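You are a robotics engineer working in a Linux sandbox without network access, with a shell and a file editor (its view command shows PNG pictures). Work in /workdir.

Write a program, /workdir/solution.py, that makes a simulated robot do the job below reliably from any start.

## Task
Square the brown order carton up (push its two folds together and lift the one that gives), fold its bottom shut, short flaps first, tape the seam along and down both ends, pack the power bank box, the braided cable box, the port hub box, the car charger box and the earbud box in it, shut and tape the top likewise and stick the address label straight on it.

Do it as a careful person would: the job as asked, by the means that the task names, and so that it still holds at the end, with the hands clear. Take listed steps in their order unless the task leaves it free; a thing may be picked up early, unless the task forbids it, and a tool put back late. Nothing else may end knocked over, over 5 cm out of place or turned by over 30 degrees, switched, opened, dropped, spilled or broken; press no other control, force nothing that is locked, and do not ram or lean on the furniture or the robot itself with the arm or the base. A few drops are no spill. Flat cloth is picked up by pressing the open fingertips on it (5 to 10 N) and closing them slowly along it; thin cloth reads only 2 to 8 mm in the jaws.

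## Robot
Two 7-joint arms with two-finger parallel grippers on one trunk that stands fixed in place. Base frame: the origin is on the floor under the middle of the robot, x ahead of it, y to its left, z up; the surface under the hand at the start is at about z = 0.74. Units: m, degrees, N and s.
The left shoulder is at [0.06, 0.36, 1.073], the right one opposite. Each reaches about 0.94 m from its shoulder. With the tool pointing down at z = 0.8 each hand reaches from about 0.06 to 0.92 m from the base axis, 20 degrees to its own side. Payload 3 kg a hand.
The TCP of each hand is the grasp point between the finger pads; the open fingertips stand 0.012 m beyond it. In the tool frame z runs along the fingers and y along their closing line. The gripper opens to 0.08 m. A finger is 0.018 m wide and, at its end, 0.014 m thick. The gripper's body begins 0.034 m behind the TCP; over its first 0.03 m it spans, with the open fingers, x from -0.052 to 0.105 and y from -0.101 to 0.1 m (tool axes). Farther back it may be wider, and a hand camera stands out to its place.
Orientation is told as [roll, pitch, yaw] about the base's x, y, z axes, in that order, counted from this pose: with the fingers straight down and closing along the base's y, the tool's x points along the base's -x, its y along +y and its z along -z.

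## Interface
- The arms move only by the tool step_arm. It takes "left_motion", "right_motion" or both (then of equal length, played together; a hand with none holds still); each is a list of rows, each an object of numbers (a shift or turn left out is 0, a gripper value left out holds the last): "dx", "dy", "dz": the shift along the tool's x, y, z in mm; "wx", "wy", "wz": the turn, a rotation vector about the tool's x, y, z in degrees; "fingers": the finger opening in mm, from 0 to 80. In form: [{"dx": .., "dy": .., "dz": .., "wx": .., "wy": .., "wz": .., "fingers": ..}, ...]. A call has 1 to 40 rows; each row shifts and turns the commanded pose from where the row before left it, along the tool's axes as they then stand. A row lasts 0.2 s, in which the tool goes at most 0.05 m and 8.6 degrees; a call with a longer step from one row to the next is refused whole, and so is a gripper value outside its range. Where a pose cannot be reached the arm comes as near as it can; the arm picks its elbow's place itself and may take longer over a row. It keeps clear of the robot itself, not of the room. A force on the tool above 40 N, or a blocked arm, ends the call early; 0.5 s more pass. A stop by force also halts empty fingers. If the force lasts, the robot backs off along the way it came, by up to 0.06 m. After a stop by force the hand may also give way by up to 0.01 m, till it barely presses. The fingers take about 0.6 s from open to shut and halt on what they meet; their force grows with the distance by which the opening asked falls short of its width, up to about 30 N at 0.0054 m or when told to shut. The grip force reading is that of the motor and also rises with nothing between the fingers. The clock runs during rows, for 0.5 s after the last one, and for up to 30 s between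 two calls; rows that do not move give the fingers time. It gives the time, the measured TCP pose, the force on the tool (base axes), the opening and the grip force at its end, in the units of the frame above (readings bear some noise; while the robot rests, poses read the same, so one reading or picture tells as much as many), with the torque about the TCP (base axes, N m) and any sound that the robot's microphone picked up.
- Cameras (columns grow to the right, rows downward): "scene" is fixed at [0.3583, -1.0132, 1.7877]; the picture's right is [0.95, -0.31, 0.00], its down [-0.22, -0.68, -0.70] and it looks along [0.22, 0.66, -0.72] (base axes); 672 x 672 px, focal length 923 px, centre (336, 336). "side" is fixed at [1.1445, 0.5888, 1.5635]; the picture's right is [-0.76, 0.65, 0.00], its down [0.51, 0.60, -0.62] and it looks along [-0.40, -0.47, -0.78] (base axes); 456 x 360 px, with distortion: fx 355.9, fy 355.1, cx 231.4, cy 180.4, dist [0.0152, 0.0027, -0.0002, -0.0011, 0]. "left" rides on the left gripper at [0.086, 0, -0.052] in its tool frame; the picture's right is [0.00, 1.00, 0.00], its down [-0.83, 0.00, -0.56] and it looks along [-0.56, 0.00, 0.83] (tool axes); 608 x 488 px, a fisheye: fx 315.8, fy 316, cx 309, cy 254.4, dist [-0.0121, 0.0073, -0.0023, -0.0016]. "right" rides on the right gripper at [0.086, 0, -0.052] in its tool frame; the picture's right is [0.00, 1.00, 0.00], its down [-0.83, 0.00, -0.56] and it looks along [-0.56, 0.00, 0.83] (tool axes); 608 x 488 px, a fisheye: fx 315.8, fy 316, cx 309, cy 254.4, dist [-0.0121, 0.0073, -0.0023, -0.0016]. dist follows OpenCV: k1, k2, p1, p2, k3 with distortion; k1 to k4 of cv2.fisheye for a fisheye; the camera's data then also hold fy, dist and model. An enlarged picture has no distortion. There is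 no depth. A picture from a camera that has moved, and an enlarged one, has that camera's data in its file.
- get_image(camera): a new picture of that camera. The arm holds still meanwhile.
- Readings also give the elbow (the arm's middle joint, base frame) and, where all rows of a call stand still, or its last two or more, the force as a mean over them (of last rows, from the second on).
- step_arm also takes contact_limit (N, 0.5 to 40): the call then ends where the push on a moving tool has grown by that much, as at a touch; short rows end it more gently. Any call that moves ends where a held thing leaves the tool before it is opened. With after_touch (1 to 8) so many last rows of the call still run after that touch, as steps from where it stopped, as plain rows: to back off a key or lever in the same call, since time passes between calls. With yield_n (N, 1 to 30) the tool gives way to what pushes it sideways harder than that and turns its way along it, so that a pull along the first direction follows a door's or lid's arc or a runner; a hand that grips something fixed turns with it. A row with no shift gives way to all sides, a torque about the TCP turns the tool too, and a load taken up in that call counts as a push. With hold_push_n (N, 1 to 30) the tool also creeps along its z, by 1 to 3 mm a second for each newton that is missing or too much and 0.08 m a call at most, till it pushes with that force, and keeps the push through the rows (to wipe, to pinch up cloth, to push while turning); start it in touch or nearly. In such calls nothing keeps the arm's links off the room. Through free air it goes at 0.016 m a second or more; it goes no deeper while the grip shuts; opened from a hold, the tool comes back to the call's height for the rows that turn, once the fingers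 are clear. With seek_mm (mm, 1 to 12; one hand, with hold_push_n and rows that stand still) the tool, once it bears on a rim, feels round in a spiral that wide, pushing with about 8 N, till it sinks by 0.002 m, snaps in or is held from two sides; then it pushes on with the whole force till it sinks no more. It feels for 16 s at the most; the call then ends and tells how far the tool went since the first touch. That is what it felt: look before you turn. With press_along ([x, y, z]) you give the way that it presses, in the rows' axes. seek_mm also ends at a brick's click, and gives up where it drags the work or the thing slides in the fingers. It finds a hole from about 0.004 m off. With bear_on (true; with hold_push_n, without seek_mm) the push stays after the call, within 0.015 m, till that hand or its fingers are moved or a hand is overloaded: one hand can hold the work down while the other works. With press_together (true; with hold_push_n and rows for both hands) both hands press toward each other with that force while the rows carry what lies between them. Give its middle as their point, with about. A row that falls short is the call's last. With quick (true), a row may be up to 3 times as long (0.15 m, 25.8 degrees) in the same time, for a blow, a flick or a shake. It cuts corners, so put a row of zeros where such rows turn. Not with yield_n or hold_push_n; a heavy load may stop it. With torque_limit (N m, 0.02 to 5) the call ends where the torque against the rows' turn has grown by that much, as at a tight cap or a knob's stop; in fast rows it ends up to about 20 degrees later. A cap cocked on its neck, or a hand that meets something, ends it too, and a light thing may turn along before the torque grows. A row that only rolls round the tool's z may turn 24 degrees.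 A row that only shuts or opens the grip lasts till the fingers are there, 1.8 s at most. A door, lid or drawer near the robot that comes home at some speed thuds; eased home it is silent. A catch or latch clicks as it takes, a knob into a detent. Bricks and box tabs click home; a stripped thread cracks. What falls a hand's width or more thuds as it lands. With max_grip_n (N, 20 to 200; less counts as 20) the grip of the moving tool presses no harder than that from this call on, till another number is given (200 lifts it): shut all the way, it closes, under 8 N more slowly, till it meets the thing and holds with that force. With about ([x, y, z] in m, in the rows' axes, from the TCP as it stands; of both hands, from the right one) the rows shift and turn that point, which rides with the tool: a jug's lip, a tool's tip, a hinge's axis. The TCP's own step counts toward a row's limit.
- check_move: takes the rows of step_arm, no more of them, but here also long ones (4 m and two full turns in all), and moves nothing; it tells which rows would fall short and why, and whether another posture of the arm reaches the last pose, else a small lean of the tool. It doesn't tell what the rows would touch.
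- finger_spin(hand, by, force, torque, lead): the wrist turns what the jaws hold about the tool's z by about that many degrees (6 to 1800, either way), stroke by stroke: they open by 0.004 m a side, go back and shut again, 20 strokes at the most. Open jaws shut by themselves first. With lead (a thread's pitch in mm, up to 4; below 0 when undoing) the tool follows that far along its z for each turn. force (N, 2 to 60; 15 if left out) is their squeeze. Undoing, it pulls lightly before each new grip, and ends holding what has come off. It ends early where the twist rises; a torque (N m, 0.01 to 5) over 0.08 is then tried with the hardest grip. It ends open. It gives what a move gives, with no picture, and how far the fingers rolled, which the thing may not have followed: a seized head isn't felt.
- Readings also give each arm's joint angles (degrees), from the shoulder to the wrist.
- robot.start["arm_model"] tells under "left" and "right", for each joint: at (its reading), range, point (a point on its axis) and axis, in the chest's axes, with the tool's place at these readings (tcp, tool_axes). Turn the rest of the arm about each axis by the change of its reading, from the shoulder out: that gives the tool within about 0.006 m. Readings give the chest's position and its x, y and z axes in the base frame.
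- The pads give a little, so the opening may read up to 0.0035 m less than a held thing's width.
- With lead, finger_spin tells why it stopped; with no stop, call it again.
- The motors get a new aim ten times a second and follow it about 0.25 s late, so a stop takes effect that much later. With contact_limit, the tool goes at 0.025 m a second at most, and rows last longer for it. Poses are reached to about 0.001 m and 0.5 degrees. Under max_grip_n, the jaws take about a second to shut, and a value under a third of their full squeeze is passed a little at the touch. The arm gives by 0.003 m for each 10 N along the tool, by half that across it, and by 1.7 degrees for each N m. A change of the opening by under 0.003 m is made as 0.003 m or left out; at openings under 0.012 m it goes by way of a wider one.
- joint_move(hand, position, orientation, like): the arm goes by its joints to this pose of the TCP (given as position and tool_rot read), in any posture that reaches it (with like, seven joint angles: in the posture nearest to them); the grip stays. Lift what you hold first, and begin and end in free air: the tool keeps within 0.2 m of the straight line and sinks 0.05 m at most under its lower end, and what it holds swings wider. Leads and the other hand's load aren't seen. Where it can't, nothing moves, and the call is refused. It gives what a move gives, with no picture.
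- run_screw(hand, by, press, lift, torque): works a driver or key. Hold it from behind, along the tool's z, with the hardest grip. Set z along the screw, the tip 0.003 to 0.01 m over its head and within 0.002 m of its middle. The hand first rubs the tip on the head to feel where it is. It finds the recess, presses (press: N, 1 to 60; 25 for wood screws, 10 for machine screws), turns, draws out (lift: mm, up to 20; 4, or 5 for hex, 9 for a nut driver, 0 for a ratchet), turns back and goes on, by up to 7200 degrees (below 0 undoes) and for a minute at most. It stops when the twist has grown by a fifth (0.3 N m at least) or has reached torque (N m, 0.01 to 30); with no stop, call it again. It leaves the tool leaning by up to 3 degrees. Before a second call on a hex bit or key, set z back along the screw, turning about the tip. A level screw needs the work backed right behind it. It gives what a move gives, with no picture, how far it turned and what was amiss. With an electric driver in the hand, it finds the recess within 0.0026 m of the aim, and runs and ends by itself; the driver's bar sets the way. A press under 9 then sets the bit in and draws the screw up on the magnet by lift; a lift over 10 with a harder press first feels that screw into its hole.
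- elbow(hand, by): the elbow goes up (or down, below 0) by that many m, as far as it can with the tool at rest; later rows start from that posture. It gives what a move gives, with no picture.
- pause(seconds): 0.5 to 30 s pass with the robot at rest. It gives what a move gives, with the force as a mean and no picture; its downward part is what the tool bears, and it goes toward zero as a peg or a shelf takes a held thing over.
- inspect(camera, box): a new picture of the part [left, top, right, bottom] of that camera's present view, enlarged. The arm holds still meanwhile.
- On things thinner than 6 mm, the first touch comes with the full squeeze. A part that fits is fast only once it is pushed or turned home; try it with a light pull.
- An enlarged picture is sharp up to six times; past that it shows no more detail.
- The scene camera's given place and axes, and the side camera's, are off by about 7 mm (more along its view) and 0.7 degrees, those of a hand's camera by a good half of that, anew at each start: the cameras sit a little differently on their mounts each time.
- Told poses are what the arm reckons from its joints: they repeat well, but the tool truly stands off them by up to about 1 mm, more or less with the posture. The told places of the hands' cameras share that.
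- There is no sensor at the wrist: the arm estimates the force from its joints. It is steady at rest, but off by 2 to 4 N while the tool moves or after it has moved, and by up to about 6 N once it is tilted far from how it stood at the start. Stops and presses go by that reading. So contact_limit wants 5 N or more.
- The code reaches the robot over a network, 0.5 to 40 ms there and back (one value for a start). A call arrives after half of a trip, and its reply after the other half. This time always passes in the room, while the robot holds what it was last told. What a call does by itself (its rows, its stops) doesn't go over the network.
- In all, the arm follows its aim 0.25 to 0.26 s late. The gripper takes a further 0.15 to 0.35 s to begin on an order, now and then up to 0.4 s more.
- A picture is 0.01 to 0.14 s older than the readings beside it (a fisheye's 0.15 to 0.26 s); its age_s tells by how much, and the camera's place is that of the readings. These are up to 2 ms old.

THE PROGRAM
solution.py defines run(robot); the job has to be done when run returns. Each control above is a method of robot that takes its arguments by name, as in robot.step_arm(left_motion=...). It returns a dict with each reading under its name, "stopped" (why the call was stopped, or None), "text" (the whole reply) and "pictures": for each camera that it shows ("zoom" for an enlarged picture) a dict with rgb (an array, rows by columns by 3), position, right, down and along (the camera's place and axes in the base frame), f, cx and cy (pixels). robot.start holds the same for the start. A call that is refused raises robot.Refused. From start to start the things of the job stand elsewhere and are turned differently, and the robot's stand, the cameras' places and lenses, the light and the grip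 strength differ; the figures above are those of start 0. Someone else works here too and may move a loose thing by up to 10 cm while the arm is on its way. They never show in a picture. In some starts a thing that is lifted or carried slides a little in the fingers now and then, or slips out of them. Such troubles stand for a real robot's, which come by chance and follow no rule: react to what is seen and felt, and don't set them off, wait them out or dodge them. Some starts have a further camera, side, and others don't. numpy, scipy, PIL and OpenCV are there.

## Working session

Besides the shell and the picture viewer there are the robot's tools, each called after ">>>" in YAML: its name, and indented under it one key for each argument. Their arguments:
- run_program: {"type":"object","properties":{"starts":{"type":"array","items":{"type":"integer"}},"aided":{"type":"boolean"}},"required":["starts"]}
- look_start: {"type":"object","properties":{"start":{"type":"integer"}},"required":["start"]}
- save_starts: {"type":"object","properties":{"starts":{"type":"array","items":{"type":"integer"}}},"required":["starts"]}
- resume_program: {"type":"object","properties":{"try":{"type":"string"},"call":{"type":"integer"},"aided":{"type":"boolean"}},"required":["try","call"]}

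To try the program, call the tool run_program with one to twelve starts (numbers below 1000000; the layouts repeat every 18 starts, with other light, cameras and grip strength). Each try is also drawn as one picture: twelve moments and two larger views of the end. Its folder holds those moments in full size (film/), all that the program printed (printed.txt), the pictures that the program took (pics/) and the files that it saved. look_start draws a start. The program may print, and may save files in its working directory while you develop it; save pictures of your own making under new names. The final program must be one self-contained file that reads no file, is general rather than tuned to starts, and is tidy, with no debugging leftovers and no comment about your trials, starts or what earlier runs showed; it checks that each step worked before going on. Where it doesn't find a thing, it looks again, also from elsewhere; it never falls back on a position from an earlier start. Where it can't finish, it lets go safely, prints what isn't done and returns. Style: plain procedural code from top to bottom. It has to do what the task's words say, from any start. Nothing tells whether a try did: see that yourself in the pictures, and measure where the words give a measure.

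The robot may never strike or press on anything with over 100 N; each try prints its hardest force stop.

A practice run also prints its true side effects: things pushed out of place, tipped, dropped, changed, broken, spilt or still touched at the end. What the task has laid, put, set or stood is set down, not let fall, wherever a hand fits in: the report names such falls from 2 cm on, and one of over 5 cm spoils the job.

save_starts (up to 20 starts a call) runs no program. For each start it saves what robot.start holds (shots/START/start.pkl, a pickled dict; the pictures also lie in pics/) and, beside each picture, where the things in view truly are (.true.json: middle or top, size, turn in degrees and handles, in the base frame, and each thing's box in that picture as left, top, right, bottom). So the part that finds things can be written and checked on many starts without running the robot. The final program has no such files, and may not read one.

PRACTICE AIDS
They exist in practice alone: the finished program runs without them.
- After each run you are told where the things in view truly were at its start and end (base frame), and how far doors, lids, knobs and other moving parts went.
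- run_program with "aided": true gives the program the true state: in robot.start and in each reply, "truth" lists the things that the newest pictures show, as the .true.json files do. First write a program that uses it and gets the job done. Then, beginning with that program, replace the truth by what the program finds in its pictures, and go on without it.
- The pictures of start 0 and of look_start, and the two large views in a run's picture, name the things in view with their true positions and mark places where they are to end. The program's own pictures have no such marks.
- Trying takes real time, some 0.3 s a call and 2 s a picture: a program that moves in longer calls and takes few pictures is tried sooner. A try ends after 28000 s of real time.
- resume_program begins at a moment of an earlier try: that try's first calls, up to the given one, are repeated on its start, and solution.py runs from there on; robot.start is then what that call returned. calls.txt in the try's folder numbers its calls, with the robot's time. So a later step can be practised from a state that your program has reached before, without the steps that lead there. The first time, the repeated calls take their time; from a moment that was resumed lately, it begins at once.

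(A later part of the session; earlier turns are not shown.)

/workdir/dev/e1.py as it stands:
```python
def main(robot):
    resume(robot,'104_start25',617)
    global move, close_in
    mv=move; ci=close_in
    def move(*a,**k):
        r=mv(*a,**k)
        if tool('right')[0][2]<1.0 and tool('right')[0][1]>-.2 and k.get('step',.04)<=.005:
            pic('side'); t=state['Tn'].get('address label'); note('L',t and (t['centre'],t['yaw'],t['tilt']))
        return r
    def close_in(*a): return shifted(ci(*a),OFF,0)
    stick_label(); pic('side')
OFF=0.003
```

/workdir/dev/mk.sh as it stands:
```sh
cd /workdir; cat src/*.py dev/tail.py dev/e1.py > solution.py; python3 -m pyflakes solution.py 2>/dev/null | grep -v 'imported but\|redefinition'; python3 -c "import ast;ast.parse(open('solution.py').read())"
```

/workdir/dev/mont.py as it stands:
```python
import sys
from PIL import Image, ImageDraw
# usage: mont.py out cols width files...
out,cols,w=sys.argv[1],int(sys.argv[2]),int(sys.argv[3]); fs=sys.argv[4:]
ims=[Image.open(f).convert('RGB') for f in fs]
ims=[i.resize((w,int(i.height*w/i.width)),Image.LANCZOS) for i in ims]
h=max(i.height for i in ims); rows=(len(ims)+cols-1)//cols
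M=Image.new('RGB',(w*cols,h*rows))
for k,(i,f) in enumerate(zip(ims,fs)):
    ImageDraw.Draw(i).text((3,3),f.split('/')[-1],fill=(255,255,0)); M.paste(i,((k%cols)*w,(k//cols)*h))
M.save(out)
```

```bash
cd /workdir && cat src/c_carton.py
```

```text
# ---------------------------------------------------------------- opening the carton

def find_lying(spread, **options):
    """Look for the tube that lies on a long wall, opened to about this angle; give its flat pose and angle."""
    go_home()
    views = []
    for shift in ([0, 0, 0], [0.06, -0.06, -0.04], [-0.04, 0.06, 0.02]):
        move(*[(home(hand)[0] + np.multiply(shift, [1, side_of(hand), 1]), None) for hand in HANDS])
        views += look(*HANDS)
        fits = [fit_thing(views, "brown", lying_faces, [*pose, angle], (0.02, 0.02, 10, 6), **options)
                for pose in spot(views, "brown", flat_faces, range(-135, -44, 5))[:2] for angle in spread]
        state["fits"] = fits
        values, share = max(fits, key=lambda result: result[1], default=(None, 0))
        if share > 0.5:
            return values[:3], values[3]
    raise Failed("the carton was not found")


def tune_cameras():
    """Measure the cameras' colours on the table, and their places on the hands by the flat carton."""
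    state.update(grey=dict.fromkeys(HANDS, np.zeros(3)), mount=dict.fromkeys(HANDS, np.zeros(6)))
    go_home()
    state["grey"] = {view["hand"]: measure_grey(view) for view in look(*HANDS)}
    for _ in range(3):
        flat, _ = find_lying([2], reaches=(24, 16, 14, 14), slack=8)
        middle, views = np.clip(at(flat, WIDTH / 2, 0, 1.04), [0.6, -0.02, 0], [0.67, 0.02, 2]), []
        for x, y, camera in ((0, 0.16, (-1, 0)), (-0.11, 0.17, (0, 1)), (0.09, 0.16, (0, 1)), (0, 0.16, (1, 0.2))):
            move(*[(middle + [x, y * side, 0], down(BASE, (camera[0], camera[1] * side))) for side in (1, -1)])
            views += look(*HANDS)
        mounts, share = measure_mounts(views, flat)
        if share > 0.7:
            state["mount"] = mounts
            return
    raise Failed("the cameras' pictures of the carton do not agree")


def drag(hand, touch, goal, newtons):
    """Press the fingertips on a thing at the target touch and slide it along the table to the target goal."""
    move_one(hand, above(touch, 0.07))
    settle(hand)
    if move_one(hand, above(touch, 0.008), step=0.005, touch=8):
        if tool(hand)[0][2] > touch[0][2] + 0.045:
            raise Failed("the fingers landed on something")
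        move_one(hand, raised(hand, 0.005))
    press(hand, -UP, newtons, 0.025)
    move_one(hand, above(goal, state["aim"][hand][0][2] - touch[0][2]), step=0.005, angle=2, touch=18)
    move_one(hand, raised(hand, 0.07), step=0.02)


def clear_of_gun(flat, gun):
    """Slide the flat carton away from the gun's roller if the hand has no room between them."""
    gap = local(flat, at(gun, 0.185, -0.037, 0))[0] - ROLLER_RADIUS - LENGTH / 2 - WIDTH
    if gap > 0.036:
        return flat
    touch, goal = [(at(flat, u, 0, TABLE + 0.013 + TIP), down(flat, (1, 0)), 80) for u in (0.2, 0.156 + gap)]
    drag("right", touch, goal, 9)
    return find_lying([2])[0]


def fold_targets(flat, spread, squeeze, shift=0.0, rock=0.0, lean=0.0):
    """Both hands' targets on the two folds of the lying tube, opened to the angle spread and rocked up by rock."""
    pivot = np.array([LENGTH / 2 + shift, TABLE + BOARD])
    low = pivot + LENGTH * np.array([-cos(rock), sin(rock)])
    high = pivot + WIDTH * np.array([cos(spread - rock), sin(spread - rock)])
    push = (squeeze - 0.004 * sin(spread / 2)) * unit(high - low) * [1, rock > 0]
    low, high = low + push, high - push
    axes = down(flat, (-1, 0), (-lean, 0))
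    left = at(flat, low[0], 0, low[1]) + axes @ [0.009, 0, -0.0098]
    right = at(flat, high[0] + 0.009, 0, high[1] + 0.0035)
    return (left, axes), (right, down(flat, (1, 0)))


def beside_folds(flat, out, z):
    """Both hands' targets with the fingertips at this height, this far outside the two folds."""
    return ((at(flat, -LENGTH / 2 - out, 0, TABLE + z + TIP), down(flat, (-1, 0)), 60),
            (at(flat, LENGTH / 2 + WIDTH + out, 0, TABLE + z + TIP), down(flat, (1, 0)), 60))


def open_tube(flat):
    """Push the two folds together, lift the right one and work the creases well past square."""
    move(*beside_folds(flat, -0.03, 0.14))
    seen, share = fit_thing(look(*HANDS), "brown", flat_faces, flat, reaches=(24, 16, 10, 8, 8), slack=6)
    state["dev"]("hover", share, seen - flat)
    if share < 0.56 or np.linalg.norm(seen[:2] - flat[:2]) > 0.012:
        raise Failed("the carton has moved")
    flat = (flat + seen) / 2
    move(*beside_folds(flat, -0.012, 0.05))
    settle()
    move_both([beside_folds(flat, -0.012, 0.02), beside_folds(flat, 0.021, 0.02)], step=0.008)
    if move(*beside_folds(flat, 0.014, 0.005), step=0.005, touch=12):
        raise Failed("there is no room beside the folds")
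    move(*beside_folds(flat, 0.013, 0.0015), step=0.005)
    lifting = [(2, 0.017), (6, 0.017), (12, 0.012), (20, 0.007), (30, 0.005), (40, 0.004), (41, 0.004, 0, 0.3),
               (42, 0.004, 0.08, 0.3)]
    move_both([fold_targets(flat, *point) for point in lifting], step=0.006)
    working = [(55, 0.004, 0.1, 3, 20), (70, 0.004, 0.1, 8, 30), (90, 0.004, 0.1, 16, 40),
               (110, 0.004, 0.1, 25, 50), (120, 0.004, 0.1, 30, 52), (130, 0.004, 0.1, 34, 54),
               (120, 0.002, 0.1, 30, 52), (110, 0.002, 0.1, 25, 50), (90, 0.002, 0.1, 14, 40),
               (70, 0.002, 0.1, 5, 28), (60, 0.002, 0.1, 2, 20), (48, -0.005, 0.1, 1, 15)]
    move_both([fold_targets(flat, *point) for point in working], step=0.012, angle=3)
    left, right = state["aim"]["left"][0], state["aim"]["right"][0]
    move([(left + way(flat, -0.01, 0, 0.06), None), (at(flat, -0.08, 0, 1.0), down(flat, (-1, 0)))],
         [(right + way(flat, 0.02, 0, 0.03), None), (at(flat, 0.36, 0, 1.05), None)])


def grip(hand, width, what):
    """Shut the fingers and make sure that they hold something of this width."""
    fingers(**{hand: 0})
    if not max(width - 0.005, 0.001) < opening(hand) < width + 0.003:
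        raise Failed("the fingers missed " + what)


def stand_tube(lying, spread):
    """Pinch the upper bottom flap of the lying tube and stand the tube on its top flaps."""
    level = down(lying, (-1, 0), (0, -90))
    pinch = at(lying, WIDTH * cos(spread) - 0.06, -0.119, TABLE + 0.0056 + WIDTH * sin(spread))
    before = pinch + way(lying, 0, -0.07)
    move(left=[(at(lying, -0.18, -0.14, 1.03), down(lying, (-1, 0)), 50),
               (before + way(lying, -0.06, 0, 0.1), down(lying, (-1, 0), (0, -45))), (before, level)])
    move(left=(pinch, level), step=0.02)
    grip("left", BOARD, "the flap")
    place = np.array([0.675, 0.0, -50.0])
    ahead = np.array([0, 0, -90.0])
    move(left=[raised("left", 0.03), (np.array([0.61, 0.0, 0.99]), down(ahead, (-1, 0), (0, -90))),
               (np.array([0.68, 0.05, 1.09]), down(ahead, (-1, 0), (0, -45))),
               (np.array([0.72, 0.08, 1.08]), down(ahead, (-1, 0))),
               (at(place, -0.06, 0.092, 1.04), down(place, (-1, 0))),
               (at(place, -0.06, 0.092, 1.003), None)], step=0.02, angle=5)
    return place


def square_tube(place, spread):
    """With a long flap in each hand, shear the standing tube until it rests square."""
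    def targets(pose, angle, z):
        offset = -WIDTH * cos(angle)
        back = max(0.0, offset) / 2
        return ((at(pose, -0.06 - back, 0.092, z), down(pose, (-1, 0))),
                (at(pose, 0.09 + offset - back, 0.092 - 0.184 * sin(angle), z), down(pose, (1, 0), (20, 0))))

    right = targets(place, spread, 1.004)[1]
    move(right=above(right, 0.07, 60))
    move(right=right, step=0.02)
    grip("right", BOARD, "the flap")
    move_both([targets(place, angle, 1.01) for angle in np.linspace(spread, 133, 6)], step=0.015)
    call("pause", seconds=30)
    path = [targets(place, angle, 1.01) for angle in (120, 105, 90)]
    path += [targets(place + (WORK - place) * part, 90, 1.01) for part in (0.25, 0.5, 0.75, 1)]
    move_both(path + [targets(WORK, 90, 1.002)], step=0.015)
    fingers(left=30, right=30)
    move(raised("left", 0.06), raised("right", 0.06))
    state["carton"] = WORK


def square_up():
    tune_cameras()
    go_home("left")
    gun = search("right", *GUN)
    for _ in range(6):
        pose, spread = find_lying([2, 45])
        try:
            if spread > 30:
                place = stand_tube(pose, spread)
                break
            open_tube(clear_of_gun(pose, gun))
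        except Failed:
            back_off("right", "left")
    else:
        raise Failed("the carton could not be opened and stood up")
    square_tube(place, 71)
    if abs(see_carton(RIM_ON_FLAPS, UPRIGHT) - 90) > 8:
        raise Failed("the carton did not stay square")


# ---------------------------------------------------------------- folding the flaps

# How the far, left, near and right flaps rest after each step, counted from upright toward shut.
UPRIGHT, SPLAYED, OPEN = (0, 0, 0, 0), (0, -38, 0, -38), (-15, -38, -40, -38)
CREASED, FOLDED, SHUT = (60, -38, 60, -38), (90, 52, 90, 52), (90, 90, 90, 90)


def flap_point(carton, rim, side, angle, reach, along):
    """A point of a flap and the flap's outward normal.

    side is the flap's outward direction (u, w), angle counts from upright toward shut,
    reach is the distance from the crease and along the shift along the crease.
    """
    out = way(carton, *side)
    crease = at(carton, side[0] * LENGTH / 2 + abs(side[1]) * along, side[1] * WIDTH / 2 + abs(side[0]) * along, rim)
    return crease + reach * (UP * cos(angle) - out * sin(angle)), out * cos(angle) + UP * sin(angle)


def on_flap(carton, rim, side, angle, reach, axes, along=0.0):
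    """The target that puts the shut fingertips on the outside of a flap."""
    point, normal = flap_point(carton, rim, side, angle, reach, along)
    clear = 0.004 + 0.009 * abs(normal @ axes[:, 0]) + 0.014 * abs(normal @ axes[:, 1])
    return point + clear * normal - TIP * axes[:, 2], axes


def astride_flap(carton, rim, side, angle, reach, axes, jaws, along=0.0):
    """The target that has a flap between the open jaws, with the inner fingertip on its inside."""
    point, _ = flap_point(carton, rim, side, angle, reach, along)
    outward = axes[:, 1] * np.sign(axes[:, 1] @ way(carton, *side))
    return point - TIP * axes[:, 2] + outward * jaws / 2000, axes, jaws


def splay(targets):
    """Bend two facing flaps outward at once, so that the carton stays where it is."""
    start = targets(12, 0.065, 8, 70)
    move(above(start[0], 0.05), above(start[1], 0.05))
    move(*start, step=0.02)
    bend = [(0, 0.065, 8, 60), (-15, 0.065, 5), (-30, 0.065, 0), (-45, 0.065, -5), (-60, 0.065, -10), (-75, 0.065, -10)]
    move_both([targets(*point) for point in bend], step=0.01)
    call("pause", seconds=3)
    move_both([targets(*point) for point in ((-50, 0.065, -5), (-25, 0.075, 0), (-15, 0.115, 0))], step=0.02)


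def splay_long_flaps(carton, rim):
    def targets(angle, reach, lean, jaws=50):
        return [astride_flap(carton, rim + 0.003, (0, side), angle, reach,
                             down(carton, (-side, 0), (0, side * lean)), jaws) for side in (1, -1)]

    splay(targets)


def splay_near_flap(carton, rim):
    """Bend the near short flap out of the forearms' way; the far one is only sprung against it."""
    def targets(angle, reach, lean, jaws=50):
        return (astride_flap(carton, rim - 0.002, (-1, 0), angle, reach, down(carton, (0, 1), (-lean, 0)), jaws),
                astride_flap(carton, rim - 0.002, (1, 0), max(angle, -33), reach, down(carton, (0, -1), (-15, -15)),
                             jaws, -0.02))

    splay(targets)


def crease_short_flaps(carton, rim):
    """Fold both short flaps in at once and well past level, so that they rest half shut."""
    def targets(angle, reach, part):
        left = down(carton, (0, -1), (-21 * part, 15 * part))
        right = down(carton, (0, -1), (16 * part - 10, -6))
        return (on_flap(carton, rim - 0.005, (-1, 0), angle, reach, left, 0.015),
                on_flap(carton, rim - 0.005, (1, 0), angle, reach, right, 0.015))

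    outward = -10 if rim == RIM_ON_FLAPS else -28
    start = targets(outward, 0.074, 0)
    move(above(start[0], 0.04, 0), above(start[1], 0.04, 0))
    folding = [(outward, 0.074, 0), (0, 0.074, 0), (15, 0.072, 0.3), (30, 0.065, 0.6), (45, 0.058, 0.9), (60, 0.05, 1),
               (75, 0.044, 1), (90, 0.043, 1), (111, 0.043, 1)]
    move_both([targets(*point) for point in folding], step=0.008)
    call("pause", seconds=10)
    move_both([targets(*point) for point in ((80, 0.046, 1), (50, 0.055, 1), (25, 0.09, 0.6))], step=0.02)
    move(left=(at(carton, -0.04, 0.02, rim + 0.11), down(carton, (0, -1))),
         right=(at(carton, 0.1, -0.24, rim + 0.12), down(carton, (0, -1))))


def fold_long_flaps(carton, rim):
    """Hold the short flaps down with the left hand and fold the long ones over them."""
    def front(angle, reach=0.07, lean=58):
        return on_flap(carton, rim, (0, -1), angle, reach, down(carton, (0, -1), (0, -max(lean, -angle))), 0.01)

    def back(angle, reach=0.07, lean=55):
        return on_flap(carton, rim, (0, 1), angle, reach, down(carton, (0, -1), (0, max(lean, -angle))), -0.045)

    def get_behind(hand, target):
        aside = target[0] + way(carton, 0, 0.03 * side_of(hand))
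        move_one(hand, [(aside + 0.08 * UP, target[1], 0), (aside, None)], step=0.03)
        move_one(hand, target, step=0.008)

    back_start, front_start = np.clip(state["flaps"][1::2] - 17, -80, -55)
    get_behind("right", front(front_start))
    folding = [front(angle) for angle in (-50, -35, -20, -5, 10, 25, 40, 55, 66)]
    if state["flaps"][1::2].max() < 0:
        holding = turn(way(carton, 1, 0), -35) @ turn(way(carton, 0, 1), -16) @ down(carton, (0, -1))
        move(left=(at(carton, 0.028, 0.015, rim + 0.08), holding, 80))
        move(left=(at(carton, 0.028, 0.015, rim - 0.002), None), step=0.01)
        move(right=folding, step=0.008)
        move(left=(state["aim"]["left"][0] + way(carton, 0, 0.02, 0.09), None), step=0.02)
    else:
        move(right=folding, step=0.008)
    move(right=[front(angle) for angle in (80, 90, 96)], step=0.005)
    get_behind("left", back(back_start))
    move(left=[back(angle) for angle in (-50, -35, -15, 5, 25, 45, 65, 80, 93)], step=0.008)
    call("pause", seconds=10)
    move([back(60), back(35, 0.09, 45), (at(carton, -0.06, 0.06, rim + 0.12), down(carton, (-1, -1), (-10, 15)))],
         [front(60), front(35, 0.09, 45), (at(carton, 0.05, -0.22, rim + 0.13), down(carton, (0, -1)))], step=0.02)


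def bend_flaps(step, rim, before, after):
    """Do a step until the flaps are seen to rest as they should after it."""
    for _ in range(3):
        try:
            step(state["carton"], rim)
        except Failed:
            back_off()
        changed = np.not_equal(before, after)
        partly = [np.where(np.arange(4) == k, before, after) for k in np.flatnonzero(changed)]
        see_carton(rim, after, before, *partly)
        if np.abs(state["flaps"] - after)[changed].max() < 22:
            return
    raise Failed("the flaps did not stay as they were bent")


def hold_shut(carton, rim):
    """Press both long flaps down with the two fingers of the left hand."""
    holding = at(carton, -0.09, 0, rim + 0.013), down(carton, (-1, 0), (-20, 0)), 80
    move(left=above(holding, 0.09))
    settle("left")
    move(left=above(holding, 0.012), step=0.01)
    press("left", -UP, 9, 0.025)
```

```bash
cd /workdir && cat src/a_motion.py
```

```text
"""Make up the order carton, pack it, tape it and label it."""
from contextlib import suppress

import cv2
import numpy as np
from scipy.optimize import least_squares
from scipy.spatial.transform import Rotation

# Lengths are in metres and angles in degrees. A flat pose is (x, y, heading). It spans a frame
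# with u along the heading, w to the left of u and z up from the floor.
TABLE = 0.74
LENGTH, WIDTH, DEPTH, FLAP, BOARD = 0.26, 0.18, 0.10, 0.088, 0.0037
RIM_ON_FLAPS = TABLE + FLAP + DEPTH + 0.003
RIM_ON_BOTTOM = TABLE + DEPTH + 0.004
FEEDER_TOP = TABLE + 0.075
LABEL_SIZE = 0.114, 0.076
WORK = np.array([0.672, -0.045, -30.0])  # both arms reach all round a carton that stands like this
PACK = np.array([0.64, 0.025, 0.0])  # standing like this it leaves room to pick the boxes up
BASE = np.zeros(3)
HANDS = ("left", "right")
UP = np.array([0.0, 0.0, 1.0])
TOOL_DOWN = np.diag([-1.0, 1.0, -1.0])
POSTURE = [0, 0, 0, 106, 15, 73, -74]  # of either arm at its place of rest
TIP = 0.012  # the fingertips stand this far beyond the TCP

state = {"sounds": "", "ignored": []}


class Failed(Exception):
    """A step could not be done."""


# ---------------------------------------------------------------- geometry

def unit(v):
    v = np.asarray(v, float)
    return v / np.linalg.norm(v)


def cos(angle):
    return np.cos(np.radians(angle))


def sin(angle):
    return np.sin(np.radians(angle))


def wrap(angle, period=360.0):
    return (angle + period / 2) % period - period / 2


def turn(axis, angle):
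    return Rotation.from_rotvec(unit(axis) * np.radians(angle)).as_matrix()


def way(pose, u, w, z=0.0):
    """A direction of the pose's frame in base axes."""
    c, s = cos(pose[2]), sin(pose[2])
    return np.array([u * c - w * s, u * s + w * c, z])


def at(pose, u, w, z):
    """A point of the pose's frame in the base frame."""
    return np.array([pose[0], pose[1], 0.0]) + way(pose, u, w, z)


def local(pose, point):
    """A point of the base frame in the pose's frame."""
    return way((0, 0, -pose[2]), point[0] - pose[0], point[1] - pose[1], point[2])


def shifted(pose, u, w, angle=0.0):
    return np.array([*at(pose, u, w, 0)[:2], pose[2] + angle])


def down(pose, camera, lean=(0, 0)):
    """Tool axes: fingers down, the camera toward (u, w), the wrist leaning toward (u, w)."""
    x = unit(way(pose, *camera))
    axes = np.column_stack([x, np.cross(-UP, x), -UP])
    angle = np.hypot(*lean)
    return turn(np.cross(UP, way(pose, *lean)), angle) @ axes if angle else axes


# ---------------------------------------------------------------- the arms

def call(name, **arguments):
    try:
        reply = getattr(state["robot"], name)(**arguments)
    except state["robot"].Refused as refusal:
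        raise Failed("the robot refused a call (%s)" % refusal)
    if "left_position" in reply:
        state["reading"] = reply
        state["sounds"] += "".join(line for line in reply["text"].splitlines() if line.startswith("heard"))
    return reply


def heard():
    """The sounds that have come since the last time of asking."""
    sounds, state["sounds"] = state["sounds"], ""
    return sounds


def tool(hand):
    """The measured position and axes of a hand."""
    reading = state["reading"]
    axes = Rotation.from_euler("xyz", reading[hand + "_tool_rot"], degrees=True).as_matrix()
    return np.array(reading[hand + "_position"], float), axes @ TOOL_DOWN


def force(hand):
    return np.array(state["reading"][hand + "_ft_force"], float)


def opening(hand):
    return state["reading"][hand + "_width"]


def in_reach(hand, position, axes):
    wrist = position - 0.21 * axes[:, 2] - [0.06, 0.36 if hand == "left" else -0.36, 1.073]
    along = wrist @ axes[:, 2]
    return np.hypot(along, np.linalg.norm(wrist - along * axes[:, 2]) - 0.088) < 0.705


def plan(targets, step, angle):
    """Rows that lead the hands together through lists of (position, axes[, fingers])."""
    now = {hand: state["aim"][hand] for hand in targets}
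    rows = {hand: [] for hand in targets}
    for points in zip(*targets.values()):
        legs, count = {}, 1
        for hand, point in zip(targets, points):
            position, axes = now[hand]
            shift = np.zeros(3) if point[0] is None else point[0] - position
            spin = np.zeros(3) if point[1] is None else Rotation.from_matrix(axes.T @ point[1]).as_rotvec()
            legs[hand] = shift, spin, point[2] if len(point) > 2 else None
            count = max(count, np.linalg.norm(shift) / step, np.degrees(np.linalg.norm(spin)) / angle)
        count = int(np.ceil(count - 1e-6))
        for hand, (shift, spin, jaws) in legs.items():
            position, axes = now[hand]
            for _ in range(count):
                values = [*(axes.T @ shift * 1000 / count), *(np.degrees(spin) / count)]
                row = dict(zip(("dx", "dy", "dz", "wx", "wy", "wz"), map(float, values)))
                if jaws is not None:
                    row["fingers"] = float(jaws)
                rows[hand].append(row)
                axes = axes @ Rotation.from_rotvec(spin / count).as_matrix()
            now[hand] = position + shift, axes
    return rows, now


def move(left=None, right=None, step=0.04, angle=8.0, touch=None):
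    """Move the hands; with touch (N), end at a contact and tell whether there was one."""
    targets = {hand: points if isinstance(points, list) else [points]
               for hand, points in zip(HANDS, (left, right)) if points is not None}
    rows, end = plan(targets, step, angle)
    options = {"contact_limit": touch} if touch else {}
    for first in range(0, len(next(iter(rows.values()))), 40):
        reply = call("step_arm", **{hand + "_motion": rows[hand][first:first + 40] for hand in rows}, **options)
        short = "out of reach" in reply["text"] or "would meet" in reply["text"]
        if reply["stopped"] or short:
            state["aim"].update({hand: tool(hand) for hand in rows})
            if touch and not short and "left the tool" not in reply["stopped"]:
                return True
            raise Failed("a move fell short (%s)" % (reply["stopped"] or "out of reach"))
    state["aim"].update(end)
    return False


def move_both(pairs, **options):
    """Move both hands through a list of (left target, right target)."""
    return move([pair[0] for pair in pairs], [pair[1] for pair in pairs], **options)


def move_one(hand, points, **options):
    return move(**{hand: points}, **options)


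def settle(*hands):
    """Count further moves from where these hands truly are; for use in free air."""
    state["aim"].update({hand: tool(hand) for hand in hands or HANDS})


def press(hand, direction, newtons, limit):
    """From free air, creep along direction until the hand pushes this hard; tell how far off the touch was."""
    settle(hand)
    free, gone, pushing = force(hand), 0.0, 0.0
    while pushing < newtons:
        if gone > limit:
            raise Failed("the %s hand met nothing where it should press" % hand)
        step = np.clip((newtons - pushing) / 2500, 0.002 if pushing < 1.5 else 0.001, 0.003)
        move_one(hand, (state["aim"][hand][0] + step * direction, None))
        gone, pushing = gone + step, (free - force(hand)) @ direction
    return gone - pushing / 1800


def fingers(**openings):
    call("step_arm", **{hand + "_motion": [{"fingers": float(mm)}] for hand, mm in openings.items()})


def raised(hand, by, *jaws):
    """The target that lies this much above the hand's present aim."""
    return (state["aim"][hand][0] + by * UP, None, *jaws)


def above(target, by, *jaws):
    return (target[0] + by * UP, target[1], *(jaws or target[2:]))


def side_of(hand):
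    return 1 if hand == "left" else -1


def home(hand):
    """A hand's place of rest: its camera overlooks the work, and its wrist can turn far either way."""
    side = side_of(hand)
    return np.array([0.62, 0.28 * side, 1.16]), down(BASE, (-0.3, side), (0, 15 * side)), 80


def go_home(*hands):
    """Bring these hands to rest, and undo any twist that their arms have gathered."""
    hands = hands or HANDS
    try:
        move(**{hand: home(hand) for hand in hands})
        astray = [hand for hand in hands if np.abs(state["reading"][hand + "_joint angles"][:4:2]).max() > 25]
    except Failed:
        astray = hands
    for hand in astray:
        position, axes, _ = home(hand)
        orientation = Rotation.from_matrix(axes @ TOOL_DOWN).as_euler("xyz", degrees=True)
        call("joint_move", hand=hand, position=position.tolist(), orientation=orientation.tolist(), like=POSTURE)
        settle(hand)


def back_off(*hands):
    """After a mishap, set down what these hands hold, open them and take them up and away."""
    hands = hands or HANDS
    settle(*hands)
    for hand in hands:
        if 0.002 < opening(hand) < 0.07 and state["reading"][hand + "_gripper_force"] > 15:
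            with suppress(Failed):
                move_one(hand, raised(hand, TABLE + 0.017 - tool(hand)[0][2]), step=0.005, touch=8)
    fingers(**{hand: min(80, opening(hand) * 1000 + 14) for hand in hands})
    for hand in hands:
        position = state["aim"][hand][0]
        nearer = np.array([min(position[0], 0.72), position[1], max(position[2], 1.06)])
        for target in (raised(hand, 0.04), (nearer, None)):
            with suppress(Failed):
                move_one(hand, target, step=0.02)
    go_home(*hands)
```

```bash
cd /workdir && ls runs/106_start25 runs/106_start25/pics | head -40; sed -n '1,60p' runs/106_start25/log.txt | cut -c1-220; cat dev/tail.py
```

```text
runs/106_start25:
calls.txt
film
film.png
log.txt
pics
printed.txt
solution.py

runs/106_start25/pics:
674_right.json
674_right.png
677_right.json
677_right.png
686_side.json
686_side.png
688_side.json
688_side.png
690_side.json
690_side.png
692_side.json
692_side.png
700_side.json
700_side.png
704_right.json
704_right.png
727_right.json
727_right.png
730_side.json
730_side.png
#618 search:438 t1110 R(-1,-0,-2)w79.9 [ 0.721 -0.36   1.08 ] q[10, 11, -11, 106, 3, 47, -92] bT=90 fT=90 lT=90 lW=88 rT=90
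#619 look:261 t1111 bT=90 fT=90 lT=90 lW=88 rT=90
> 620 label [ 0.94  -0.424  3.105] err [ 2.5 -0.6  1.1] [1.0, 0.34, 0.41, 0.47]
#621 close_in:452 t1113 R(1,0,-2)w79.9 [ 0.889 -0.426  0.955] q[0, 46, -6, 75, 16, 28, -108] bT=90 fT=90 lT=90 lW=88 rT=90
#622 look:261 t1114 bT=90 fT=90 lT=90 lW=88 rT=90
> 623 label [ 0.938 -0.425  3.026] err [ 1.1 -2.1  1. ] [1.0, 0.41, 0.44, 0.28]
#624 peel_label:1490 t1115 R(0,0,-1)w49.9 [ 0.891 -0.428  0.855] q[0, 56, -4, 73, 19, 21, -111] bT=90 fT=90 lT=90 lW=88 rT=90
#625 peel_label:1492 t1118 R(-1,-1,0)w49.9 [ 0.903 -0.427  0.826] q[-1, 63, -4, 66, 18, 22, -110] bT=90 fT=90 lT=90 lW=88 rT=90
#626 peel_label:1494 t1121 R(-1,0,-2)w49.9 [ 0.922 -0.426  0.856] q[0, 64, -5, 59, 16, 27, -107] bT=90 fT=90 lT=90 lW=88 rT=90
#627 peel_label:1495 t1124 R(1,1,-0)w0.2 [ 0.903 -0.427  0.849] q[-1, 60, -4, 68, 17, 22, -109] bT=90 fT=90 lT=90 lW=88 rT=90
#628 peel_label:1496 t1129 R(-0,-1,-3)w0.2 [ 0.944 -0.425  0.943] q[-1, 63, -6, 47, 13, 39, -103] bT=90 lT=90 lW=88 rT=90
#629 peel_label:1497 t1130 R(-0,2,-2)w0.2 [ 0.944 -0.424  1.014] q[-1, 60, -6, 43, 12, 47, -102] bT=90 lT=90 lW=88 rT=90
#630 lay_label:1505 t1136 R(1,-0,-0)w0.2 [ 0.694 -0.005  0.986] q[78, 43, -53, 97, -5, 37, -16] bT=90 fT=90 lT=90 lW=88 rT=90
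#631 lay_label:1506 t1138 R(0,2,-0)w0.2 [ 0.694 -0.004  0.952] q[77, 46, -51, 98, -5, 34, -15] bT=90 fT=90 lT=90 lW=88 rT=90
> 632 L ([0.722, -0.018, 0.904], -120.0, 60)
#633 lay_label:1507 t1144 R(-0,1,-0)w0.2 [0.664 0.014 0.878] q[79, 52, -49, 101, -3, 29, -9] bT=90 fT=90 lT=90 lW=88 rT=90
> 634 L ([0.708, -0.01, 0.861], -120.0, 5)
#635 lay_label:1508 t1148 R(-0,1,-1)w60.1 [0.683 0.002 0.897] q[77, 51, -50, 99, -3, 29, -11] bT=90 fT=90 lT=90 lW=88 rT=90
> 636 L ([0.711, -0.012, 0.861], -121.0, 17)
#637 lay_label:1509 t1150 R(1,0,-1)w60.1 [ 0.687 -0.     0.872] q[40, 48, -17, 75, 23, 64, -43] bT=90 fT=90 lT=90 lW=88 rT=90
> 638 L ([0.709, -0.011, 0.861], -121.0, 17)
#639 press:190 t1151 R(0,0,-1)w60.1 [0.687 0.    0.87 ] q[40, 48, -17, 75, 23, 64, -43] bT=90 fT=90 lT=90 lW=88 rT=90
#640 press:190 t1152 R(-0,1,-1)w60.1 [ 0.687 -0.     0.867] q[40, 49, -17, 75, 23, 64, -43] bT=90 fT=90 lT=90 lW=88 rT=90
#641 press:190 t1152 R(0,0,-1)w60.1 [ 0.687 -0.     0.865] q[40, 49, -16, 75, 23, 63, -43] bT=90 fT=90 lT=90 lW=88 rT=90
#642 press:190 t1153 R(0,0,2)w60.1 [ 0.687 -0.     0.865] q[40, 49, -16, 75, 23, 63, -43] bT=90 fT=90 lT=90 lW=88 rT=90
#643 press:190 t1154 R(-1,-0,3)w60.0 [ 0.687 -0.     0.864] q[40, 49, -17, 75, 23, 63, -43] bT=90 fT=90 lT=90 lW=88 rT=90
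#644 press:190 t1155 R(-2,-0,5)w59.8 [0.687 0.    0.864] q[40, 49, -17, 75, 23, 63, -43] bT=90 fT=90 lT=90 lW=88 rT=90
#645 lay_label:1511 t1158 R(1,1,-2)w60.1 [0.665 0.012 0.876] q[43, 45, -18, 80, 24, 62, -42] bT=90 fT=90 lT=90 lW=88 rT=90
> 646 L ([0.707, -0.01, 0.845], -121.0, 0)
#647 lay_label:1512 t1160 R(0,-0,-2)w60.1 [0.648 0.022 0.93 ] q[45, 39, -18, 82, 22, 66, -40] bT=90 fT=90 lT=90 lW=88 rT=90
#648 see_label:1517 t1161 R(-0,0,-3)w80.0 [ 0.699 -0.008  1.03 ] q[44, 37, -22, 73, 14, 72, -37] bT=90 fT=90 lT=90 lW=88 rT=90
#649 look:261 t1162 bT=90 fT=90 lT=90 lW=88 rT=90
> 650 label [  0.709  -0.012 -30.242] err [ 1.7 -1.9  0.8] [1.0, 0.38, 0.52, 0.38]
#651 press_label:1526 t1164 R(-0,1,-2)w0.0 [ 0.708 -0.011  0.869] q[43, 48, -20, 78, 18, 56, -40] bT=90 fT=90 lT=90 lW=88 rT=90
#652 press:190 t1164 R(0,1,-1)w0.0 [ 0.708 -0.012  0.868] q[43, 48, -20, 78, 18, 56, -40] bT=90 fT=90 lT=90 lW=88 rT=90
#653 press:190 t1165 R(-0,2,-0)w0.0 [ 0.708 -0.011  0.866] q[43, 49, -20, 78, 18, 56, -40] bT=90 fT=90 lT=90 lW=88 rT=90
#654 press:190 t1166 R(0,2,-1)w0.0 [ 0.708 -0.011  0.864] q[43, 49, -20, 78, 18, 56, -40] bT=90 fT=90 lT=90 lW=88 rT=90
#655 press:190 t1166 R(-0,2,-0)w0.0 [ 0.708 -0.011  0.861] q[42, 49, -20, 78, 18, 55, -40] bT=90 fT=90 lT=90 lW=88 rT=90
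#656 press:190 t1167 R(-0,1,0)w0.0 [ 0.708 -0.012  0.859] q[42, 49, -19, 78, 18, 55, -40] bT=90 fT=90 lT=90 lW=88 rT=90
#657 press:190 t1168 R(-0,0,0)w0.0 [ 0.708 -0.011  0.858] q[42, 49, -19, 78, 18, 55, -40] bT=90 fT=90 lT=90 lW=88 rT=90
#658 press:190 t1168 R(-1,0,0)w0.0 [ 0.708 -0.012  0.857] q[42, 49, -19, 78, 18, 55, -40] bT=90 fT=90 lT=90 lW=88 rT=90
#659 press:190 t1169 R(-2,-0,3)w0.0 [ 0.708 -0.012  0.857] q[42, 49, -19, 78, 18, 55, -40] bT=90 fT=90 lT=90 lW=88 rT=90
#660 press_label:1531 t1171 R(0,-0,0)w0.0 [ 0.709 -0.012  0.857] q[42, 49, -19, 77, 18, 55, -40] bT=90 fT=90 lT=90 lW=88 rT=90
#661 press_label:1531 t1174 R(-0,1,3)w0.0 [ 0.696 -0.034  0.857] q[44, 46, -21, 85, 19, 52, -43] bT=90 fT=90 lT=90 lW=88 rT=90
#662 press_label:1531 t1177 R(0,-1,2)w0.0 [0.721 0.009 0.857] q[42, 54, -20, 69, 19, 59, -39] bT=90 fT=90 lT=90 lW=88 rT=90
#663 press_label:1531 t1179 R(-2,-1,2)w35.9 [ 0.708 -0.012  0.857] q[43, 49, -20, 77, 18, 55, -41] bT=90 fT=90 lT=90 lW=88 rT=90
#664 press_label:1531 t1182 R(-1,2,1)w35.9 [ 0.696 -0.033  0.858] q[43, 45, -20, 85, 18, 52, -42] bT=90 fT=90 lT=90 lW=88 rT=90
#665 press_label:1531 t1185 R(-2,1,2)w36.0 [0.721 0.009 0.857] q[42, 54, -20, 69, 19, 59, -39] bT=90 fT=90 lT=90 lW=88 rT=90
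#666 press_label:1531 t1188 R(-1,-1,2)w71.9 [ 0.709 -0.012  0.857] q[43, 49, -20, 77, 18, 55, -40] bT=90 fT=90 lT=90 lW=88 rT=90
#667 press_label:1531 t1190 R(2,3,3)w71.9 [ 0.696 -0.034  0.857] q[43, 45, -20, 85, 18, 52, -42] bT=90 fT=90 lT=90 lW=88 rT=90
#668 press_label:1531 t1194 R(0,2,1)w72.0 [0.722 0.01  0.857] q[42, 54, -20, 69, 19, 59, -39] bT=90 fT=90 lT=90 lW=88 rT=90
#669 press_label:1533 t1195 R(-0,1,-3)w72.0 [0.721 0.01  0.956] q[42, 47, -20, 66, 16, 68, -37] bT=90 fT=90 lT=90 lW=88 rT=90
#670 see_label:1517 t1196 R(-1,1,-2)w80.0 [ 0.698 -0.008  1.03 ] q[45, 37, -24, 72, 15, 72, -38] bT=90 fT=90 lT=90 lW=88 rT=90
#671 look:261 t1197 bT=90 fT=90 lT=90 lW=88 rT=90
> 672 label [  0.709  -0.012 -30.295] err [ 1.6 -2.   0.7] [1.0, 0.36, 0.38, 0.38]
#673 go_home:222 t1199 L(2,-1,1)w80.0 [0.619 0.28  1.16 ] q[-7, 0, 10, 107, 16, 73, -74] R(-0,1,-1)w80.0 [ 0.618 -0.279  1.16 ] q[33, 0, -29, 107, 15, 73, -74] bT=90 fT=90 lT=90 lW=88 rT=90
#674 go_home:229 t1201 R(-1,0,-2)w80.0 [ 0.62  -0.28   1.161] q[32, 0, -29, 106, 15, 73, -74] bT=90 fT=90 lT=90 lW=88 rT=90

# ================= dev
import os, sys, time, json, pickle
np.set_printoptions(precision=3,suppress=True,linewidth=200)
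_log=open('log.txt','a',buffering=1)
def log(*a): print(*a,file=_log)
def note(*a): log('>',state.get('n'),*a)
def truth(): return state.setdefault('T',{})
def tp(t): return np.array([*t['centre'][:2],t['yaw']])
def ang():
    o={}
    for n,t in state.get('Tn',{}).items():
        if 'now' in t: o[n.split()[3][0]+n.split()[4][0].upper()]=round(t['now'])
    return ' '.join(f'{k}={v}' for k,v in sorted(o.items()) if v and k not in('bW','rW'))
_call=call
def call(name,**k):
    state['n']=state.get('n',0)+1
    r=_call(name,**k)
    if 'truth' in r:
        t=r['truth']; t=t.get('things',t) if isinstance(t,dict) else t
        if name=='get_image' and state.get('last')=='get_image': state['Tn'].update({x['name']:x for x in t})
        else: state['Tn']={x['name']:x for x in t}
        truth().update(state['Tn'])
    state['last']=name
    if 'left_position' in r and name not in('get_image','inspect'):
        f=sys._getframe(1)
        while f.f_code.co_name in('move','_move','move_both','move_one','fingers','call'): f=f.f_back
        hs=[h for h in HANDS if h+'_motion' in k or k.get('hand')==h]
        s=f"#{state['n']} {f.f_code.co_name[:12]}:{f.f_lineno} t{r['t']:.0f} "
        for h in HANDS:
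            F=r[h+'_ft_force']
            if h in hs or np.linalg.norm(F)>6:
                s+=f"{h[0].upper()}({F[0]:.0f},{F[1]:.0f},{F[2]:.0f})w{r[h+'_width']*1000:.1f} "
                if h in hs: s+=f"{np.round(r[h+'_position'],3)} q{[int(x) for x in r[h+'_joint angles']]} "
        ex=[l for l in r['text'].split('\n') if l and not l.startswith(('left_','right_','t:','chest')) and 'joints allow' not in l and 'stops so far' not in l]
        ex=[l.split('(the readings')[0].split('; the commanded')[0].replace('the force on the tool ','').replace('stopped in ','') for l in ex]
        log(s+ang(),*( ['!'+str(ex)[:300]] if ex else []))
    return r
def pic(c): return call('get_image',camera=c)['pictures'][c]
def zoomat(c,P,half=.1):
    sys.path.insert(0,'/workdir/dev'); import cam
    k=state.setdefault('cams',{}).get(c)
    if c in HANDS or k is None: k=pic(c)
    state['cams'][c]=k
    u,v=cam.project(k,P); d=k['f']*half/np.linalg.norm(np.array(P)-k['position']); H,W=k['rgb'].shape[:2]
    return call('inspect',camera=c,box=[int(max(0,u-d)),int(max(0,v-d)),int(min(W,u+d)),int(min(H,v+d))])
_Finit=Failed.__init__
def _fi(self,*a): _Finit(self,*a); note('FAILED',str(a[0])[:130])
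Failed.__init__=_fi
def shares(): return [round(float(f[1]),2) for f in state['fits']]
def err(p,t,per=180):
    e=(np.array(p[:3])-t)*[1000,1000,1]; e[2]=wrap(e[2],per); return np.round(e,1)
def ck(tag=''):
    C=state.setdefault('ck',{}); C[state['n']]={k:state[k] for k in('flaps','label','mount','grey','carton','aim','roller','tilt','handle','rolled') if k in state}; C[state['n']]['aim']=dict(state['aim']); C[state['n']]['tag']=tag
    pickle.dump(C,open('ck.pkl','wb'))
_see=see_carton
def see_carton(rim,*g,**k):
    r=_see(rim,*g,**k); Tn=state.get('Tn',{}); c=state['carton']; e=''; t=None
    if rim>.9 and 'brown order carton inside' in Tn: t=Tn['brown order carton inside']; t=np.array([*t['top'][:2],t['yaw']]); e=err(c,t)
    elif 'brown order carton' in Tn: t=tp(Tn['brown order carton']); t[2]=wrap(t[2]+15,180)-15; t=shifted(t,-.002,.091); e=err(c,t)
    note('see',c,'err',e,round(r),state['flaps'].round(),max(shares()),ang()); ck((rim,g,t,ang())); return r
_fl=find_lying
def find_lying(g,**k):
    r=_fl(g,**k); t=truth().get('brown order carton'); note('lying',r[0],round(r[1],1),'err',t and err(r[0],tp(t)),shares(),ang()); ck('lying'); return r
_mm=measure_mounts
def measure_mounts(v,f):
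    r=_mm(v,f); t=truth().get('brown order carton')
    note('mounts',round(r[1],2),*[np.r_[m[:3]*1000,np.degrees(m[3:])].round(1) for m in r[0].values()],t and err(state['fits'],tp(t))); return r
_loc=locate
def locate(views,colour,model,*h):
    p=_loc(views,colour,model,*h); n={'yellow':'power bank box','green':'braided cable box','blue':'earbud box','red':'car charger box','white':'port hub box'}[colour]
    if h: n='red tape gun' if colour=='red' else 'address label'
    t=truth().get(n); e=''
    if t and p is not None: t=tp(t); t=shifted(t,-.0442,-.0172) if 'gun' in n else t+[0,0,90] if 'label' in n else t; e=err(p,t)
    note(n.split()[-2 if 'box' in n else -1],p,'err',e,shares()); return p
_sh=see_handle
def see_handle():
    r=_sh(); t=state.get('Tn',{}).get('red tape gun'); note('handle',r*[1000,1],shares(),round(state['reading']['right_gripper_force']),t and (t['centre'],t['tilt'])); return r
_sp=see_packed
def see_packed(colour,size,level):
    r=_sp(colour,size,level); Tn=state.get('Tn',{})
    note('inside',{k.split()[-2]:(local(state['carton'],t['centre'])*1000-[0,0,FLOOR*1000]).round().astype(int).tolist()+[round(wrap(t['yaw']-state['carton'][2]-90,180)),t['tilt']] for k,t in Tn.items() if k.endswith(' box') and abs(t['centre'][1]-state['carton'][1])<.1}); return r
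def dev(what,*a):
    if what in('gun','label'): look('right'); note(what,'w',opening('right'),state['reading']['right_gripper_force'],truth().get('red tape gun' if what=='gun' else 'address label'))
    else: note(what,*[round(x,4) if isinstance(x,float) else x for x in a])
state['dev']=dev
_run=run
def resume(robot,run_,n):
    state.update(robot=robot,reading=robot.start,n=n); C=pickle.load(open(f'/workdir/runs/{run_}/ck.pkl','rb'))
    state.update(C[max(k for k in C if k<=n)]); state['aim']={}; settle()
def run(robot):
    try: main(robot)
    except Failed: pic('scene')
    except Exception:
        import traceback; note(traceback.format_exc())
def ends(rim):
    c=state['carton']; go_home()
    move(left=(at(c,-.2,0,rim+.12),down(c,(-1,0),(0,0)),80)); call('pause',seconds=.5); zoomat('left',at(c,-.13,0,rim-.04),.09); go_home('left')
    move(right=(at(c,.17,0,rim+.1),down(c,(1,0),(-20,0)),80)); call('pause',seconds=.5); zoomat('right',at(c,.13,0,rim-.04),.09); go_home('right')
```

```bash
cd /workdir && sed -i 's/^OFF=.*/OFF=-0.004/' dev/e1.py && sh dev/mk.sh && echo ok
```

```text
ok
```

>>> resume_program:
  try: "104_start25"
  call: 615
  aided: true

```text
start 25: the program ran to its end; ended at 1204 s after 60 calls; force stops 0; side effects: none; picture: runs/107_start25/film.png
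truly, at the start (base frame, m): brown order carton middle [0.689, 0.075, 0.742], turned -79.0 degrees; power bank box middle [0.816, 0.277, 0.758], turned -7.0 degrees; brown order carton inside top [0.646, 0.066, 0.833], turned -79.0 degrees; braided cable box middle [0.851, 0.396, 0.753], turned -12.0 degrees; port hub box middle [0.799, -0.305, 0.754], turned 9.0 degrees; car charger box middle [0.655, 0.408, 0.758], turned -2.0 degrees; earbud box middle [0.69, 0.272, 0.759], turned -2.0 degrees; address label middle [0.937, -0.423, 0.815], turned -88.0 degrees; brown order carton back bottom flap middle [0.629, -0.12, 0.752], turned to 0.0 degrees (shut 90.0, open 0.0); brown order carton front bottom flap middle [0.595, 0.056, 0.742], turned to 0.0 degrees (shut 90.0, open 0.0); brown order carton back wall middle [0.724, -0.102, 0.752], turned to 178.0 degrees (shut 90.0, open 0.0); brown order carton left bottom flap middle [0.591, 0.097, 0.749], turned to 0.0 degrees (shut 90.0, open 0.0); brown order carton left wall middle [0.682, 0.114, 0.749], turned to 2.0 degrees (shut 90.0, open 0.0); red tape gun middle [0.649, -0.419, 0.769], turned 86.0 degrees; brown order carton back top flap middle [0.819, -0.083, 0.752], turned to 0.0 degrees (shut 90.0, open 0.0)
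truly, at the end (base frame, m): brown order carton middle [0.631, -0.125, 0.792], turned 149.0 degrees; address label middle [0.705, -0.007, 0.845], turned -120.0 degrees; brown order carton front top flap middle [0.655, -0.085, 0.843], turned to 90.0 degrees (shut 90.0, open 0.0); brown order carton left top flap middle [0.749, -0.089, 0.839], turned to 89.7 degrees (shut 90.0, open 0.0); red tape gun middle [0.65, -0.413, 0.769], turned 88.0 degrees; brown order carton right top flap middle [0.602, 0.001, 0.839], turned to 89.7 degrees (shut 90.0, open 0.0); brown order carton back top flap middle [0.696, -0.003, 0.843], turned to 90.0 degrees (shut 90.0, open 0.0); brown order carton left wall middle [0.789, -0.111, 0.792], turned to 87.9 degrees (shut 90.0, open 0.0)
truly, parts that move: brown order carton back bottom flap turns from 90 (shut) to 0 (open) degrees: 0 at the start, 0 to 0 on the way, 0 at the end; brown order carton front bottom flap turns from 90 (shut) to 0 (open) degrees: 0 at the start, 0 to 0 on the way, 0 at the end; brown order carton back wall turns from 90 (shut) to 0 (open) degrees: 178 at the start, 92.1 to 178 on the way, 92.1 at the end; brown order carton left bottom flap turns from 90 (shut) to 0 (open) degrees: 0 at the start, 0 to 0 on the way, 0 at the end; brown order carton left wall turns from 90 (shut) to 0 (open) degrees: 2 at the start, 2 to 87.9 on the way, 87.9 at the end; brown order carton back top flap turns from 90 (shut) to 0 (open) degrees: 0 at the start, 0 to 90.1 on the way, 90 at the end; brown order carton front top flap turns from 90 (shut) to 0 (open) degrees: 90.1 at the start, 90 to 90.1 on the way, 90 at the end; brown order carton left top flap turns from 90 (shut) to 0 (open) degrees: 89.9 at the start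, 89.7 to 89.9 on the way, 89.7 at the end
```

```bash
cd /workdir && grep '^>' runs/107_start25/log.txt | cut -c1-150; ls runs/107_start25/pics; python3 dev/mont.py v/a.png 2 600 runs/106_start25/pics/727_right.png $(ls runs/107_start25/pics/*_right.png | tail -1)
```

```text
> 620 label [ 0.94  -0.424  3.105] err [ 2.5 -0.6  1.1] [1.0, 0.34, 0.41, 0.47]
> 623 label [ 0.938 -0.425  3.026] err [ 1.1 -2.1  1. ] [1.0, 0.41, 0.44, 0.28]
> 632 L ([0.723, -0.019, 0.903], -120.0, 60)
> 634 L ([0.709, -0.01, 0.861], -120.0, 2)
> 636 L ([0.709, -0.01, 0.861], -120.0, 4)
> 638 L ([0.708, -0.009, 0.863], -120.0, 16)
> 647 L ([0.705, -0.007, 0.845], -120.0, 0)
> 651 label [  0.706  -0.01  -29.467] err [ 1.5 -2.7  0.5] [1.0, 0.44, 0.45, 0.34]
> 674 label [  0.707  -0.009 -29.648] err [ 2.  -2.4  0.4] [1.0, 0.38, 0.43, 0.31]
674_right.json
674_right.png
677_right.json
677_right.png
686_side.json
686_side.png
688_side.json
688_side.png
690_side.json
690_side.png
692_side.json
692_side.png
701_side.json
701_side.png
705_right.json
705_right.png
729_right.json
729_right.png
732_side.json
732_side.png
```

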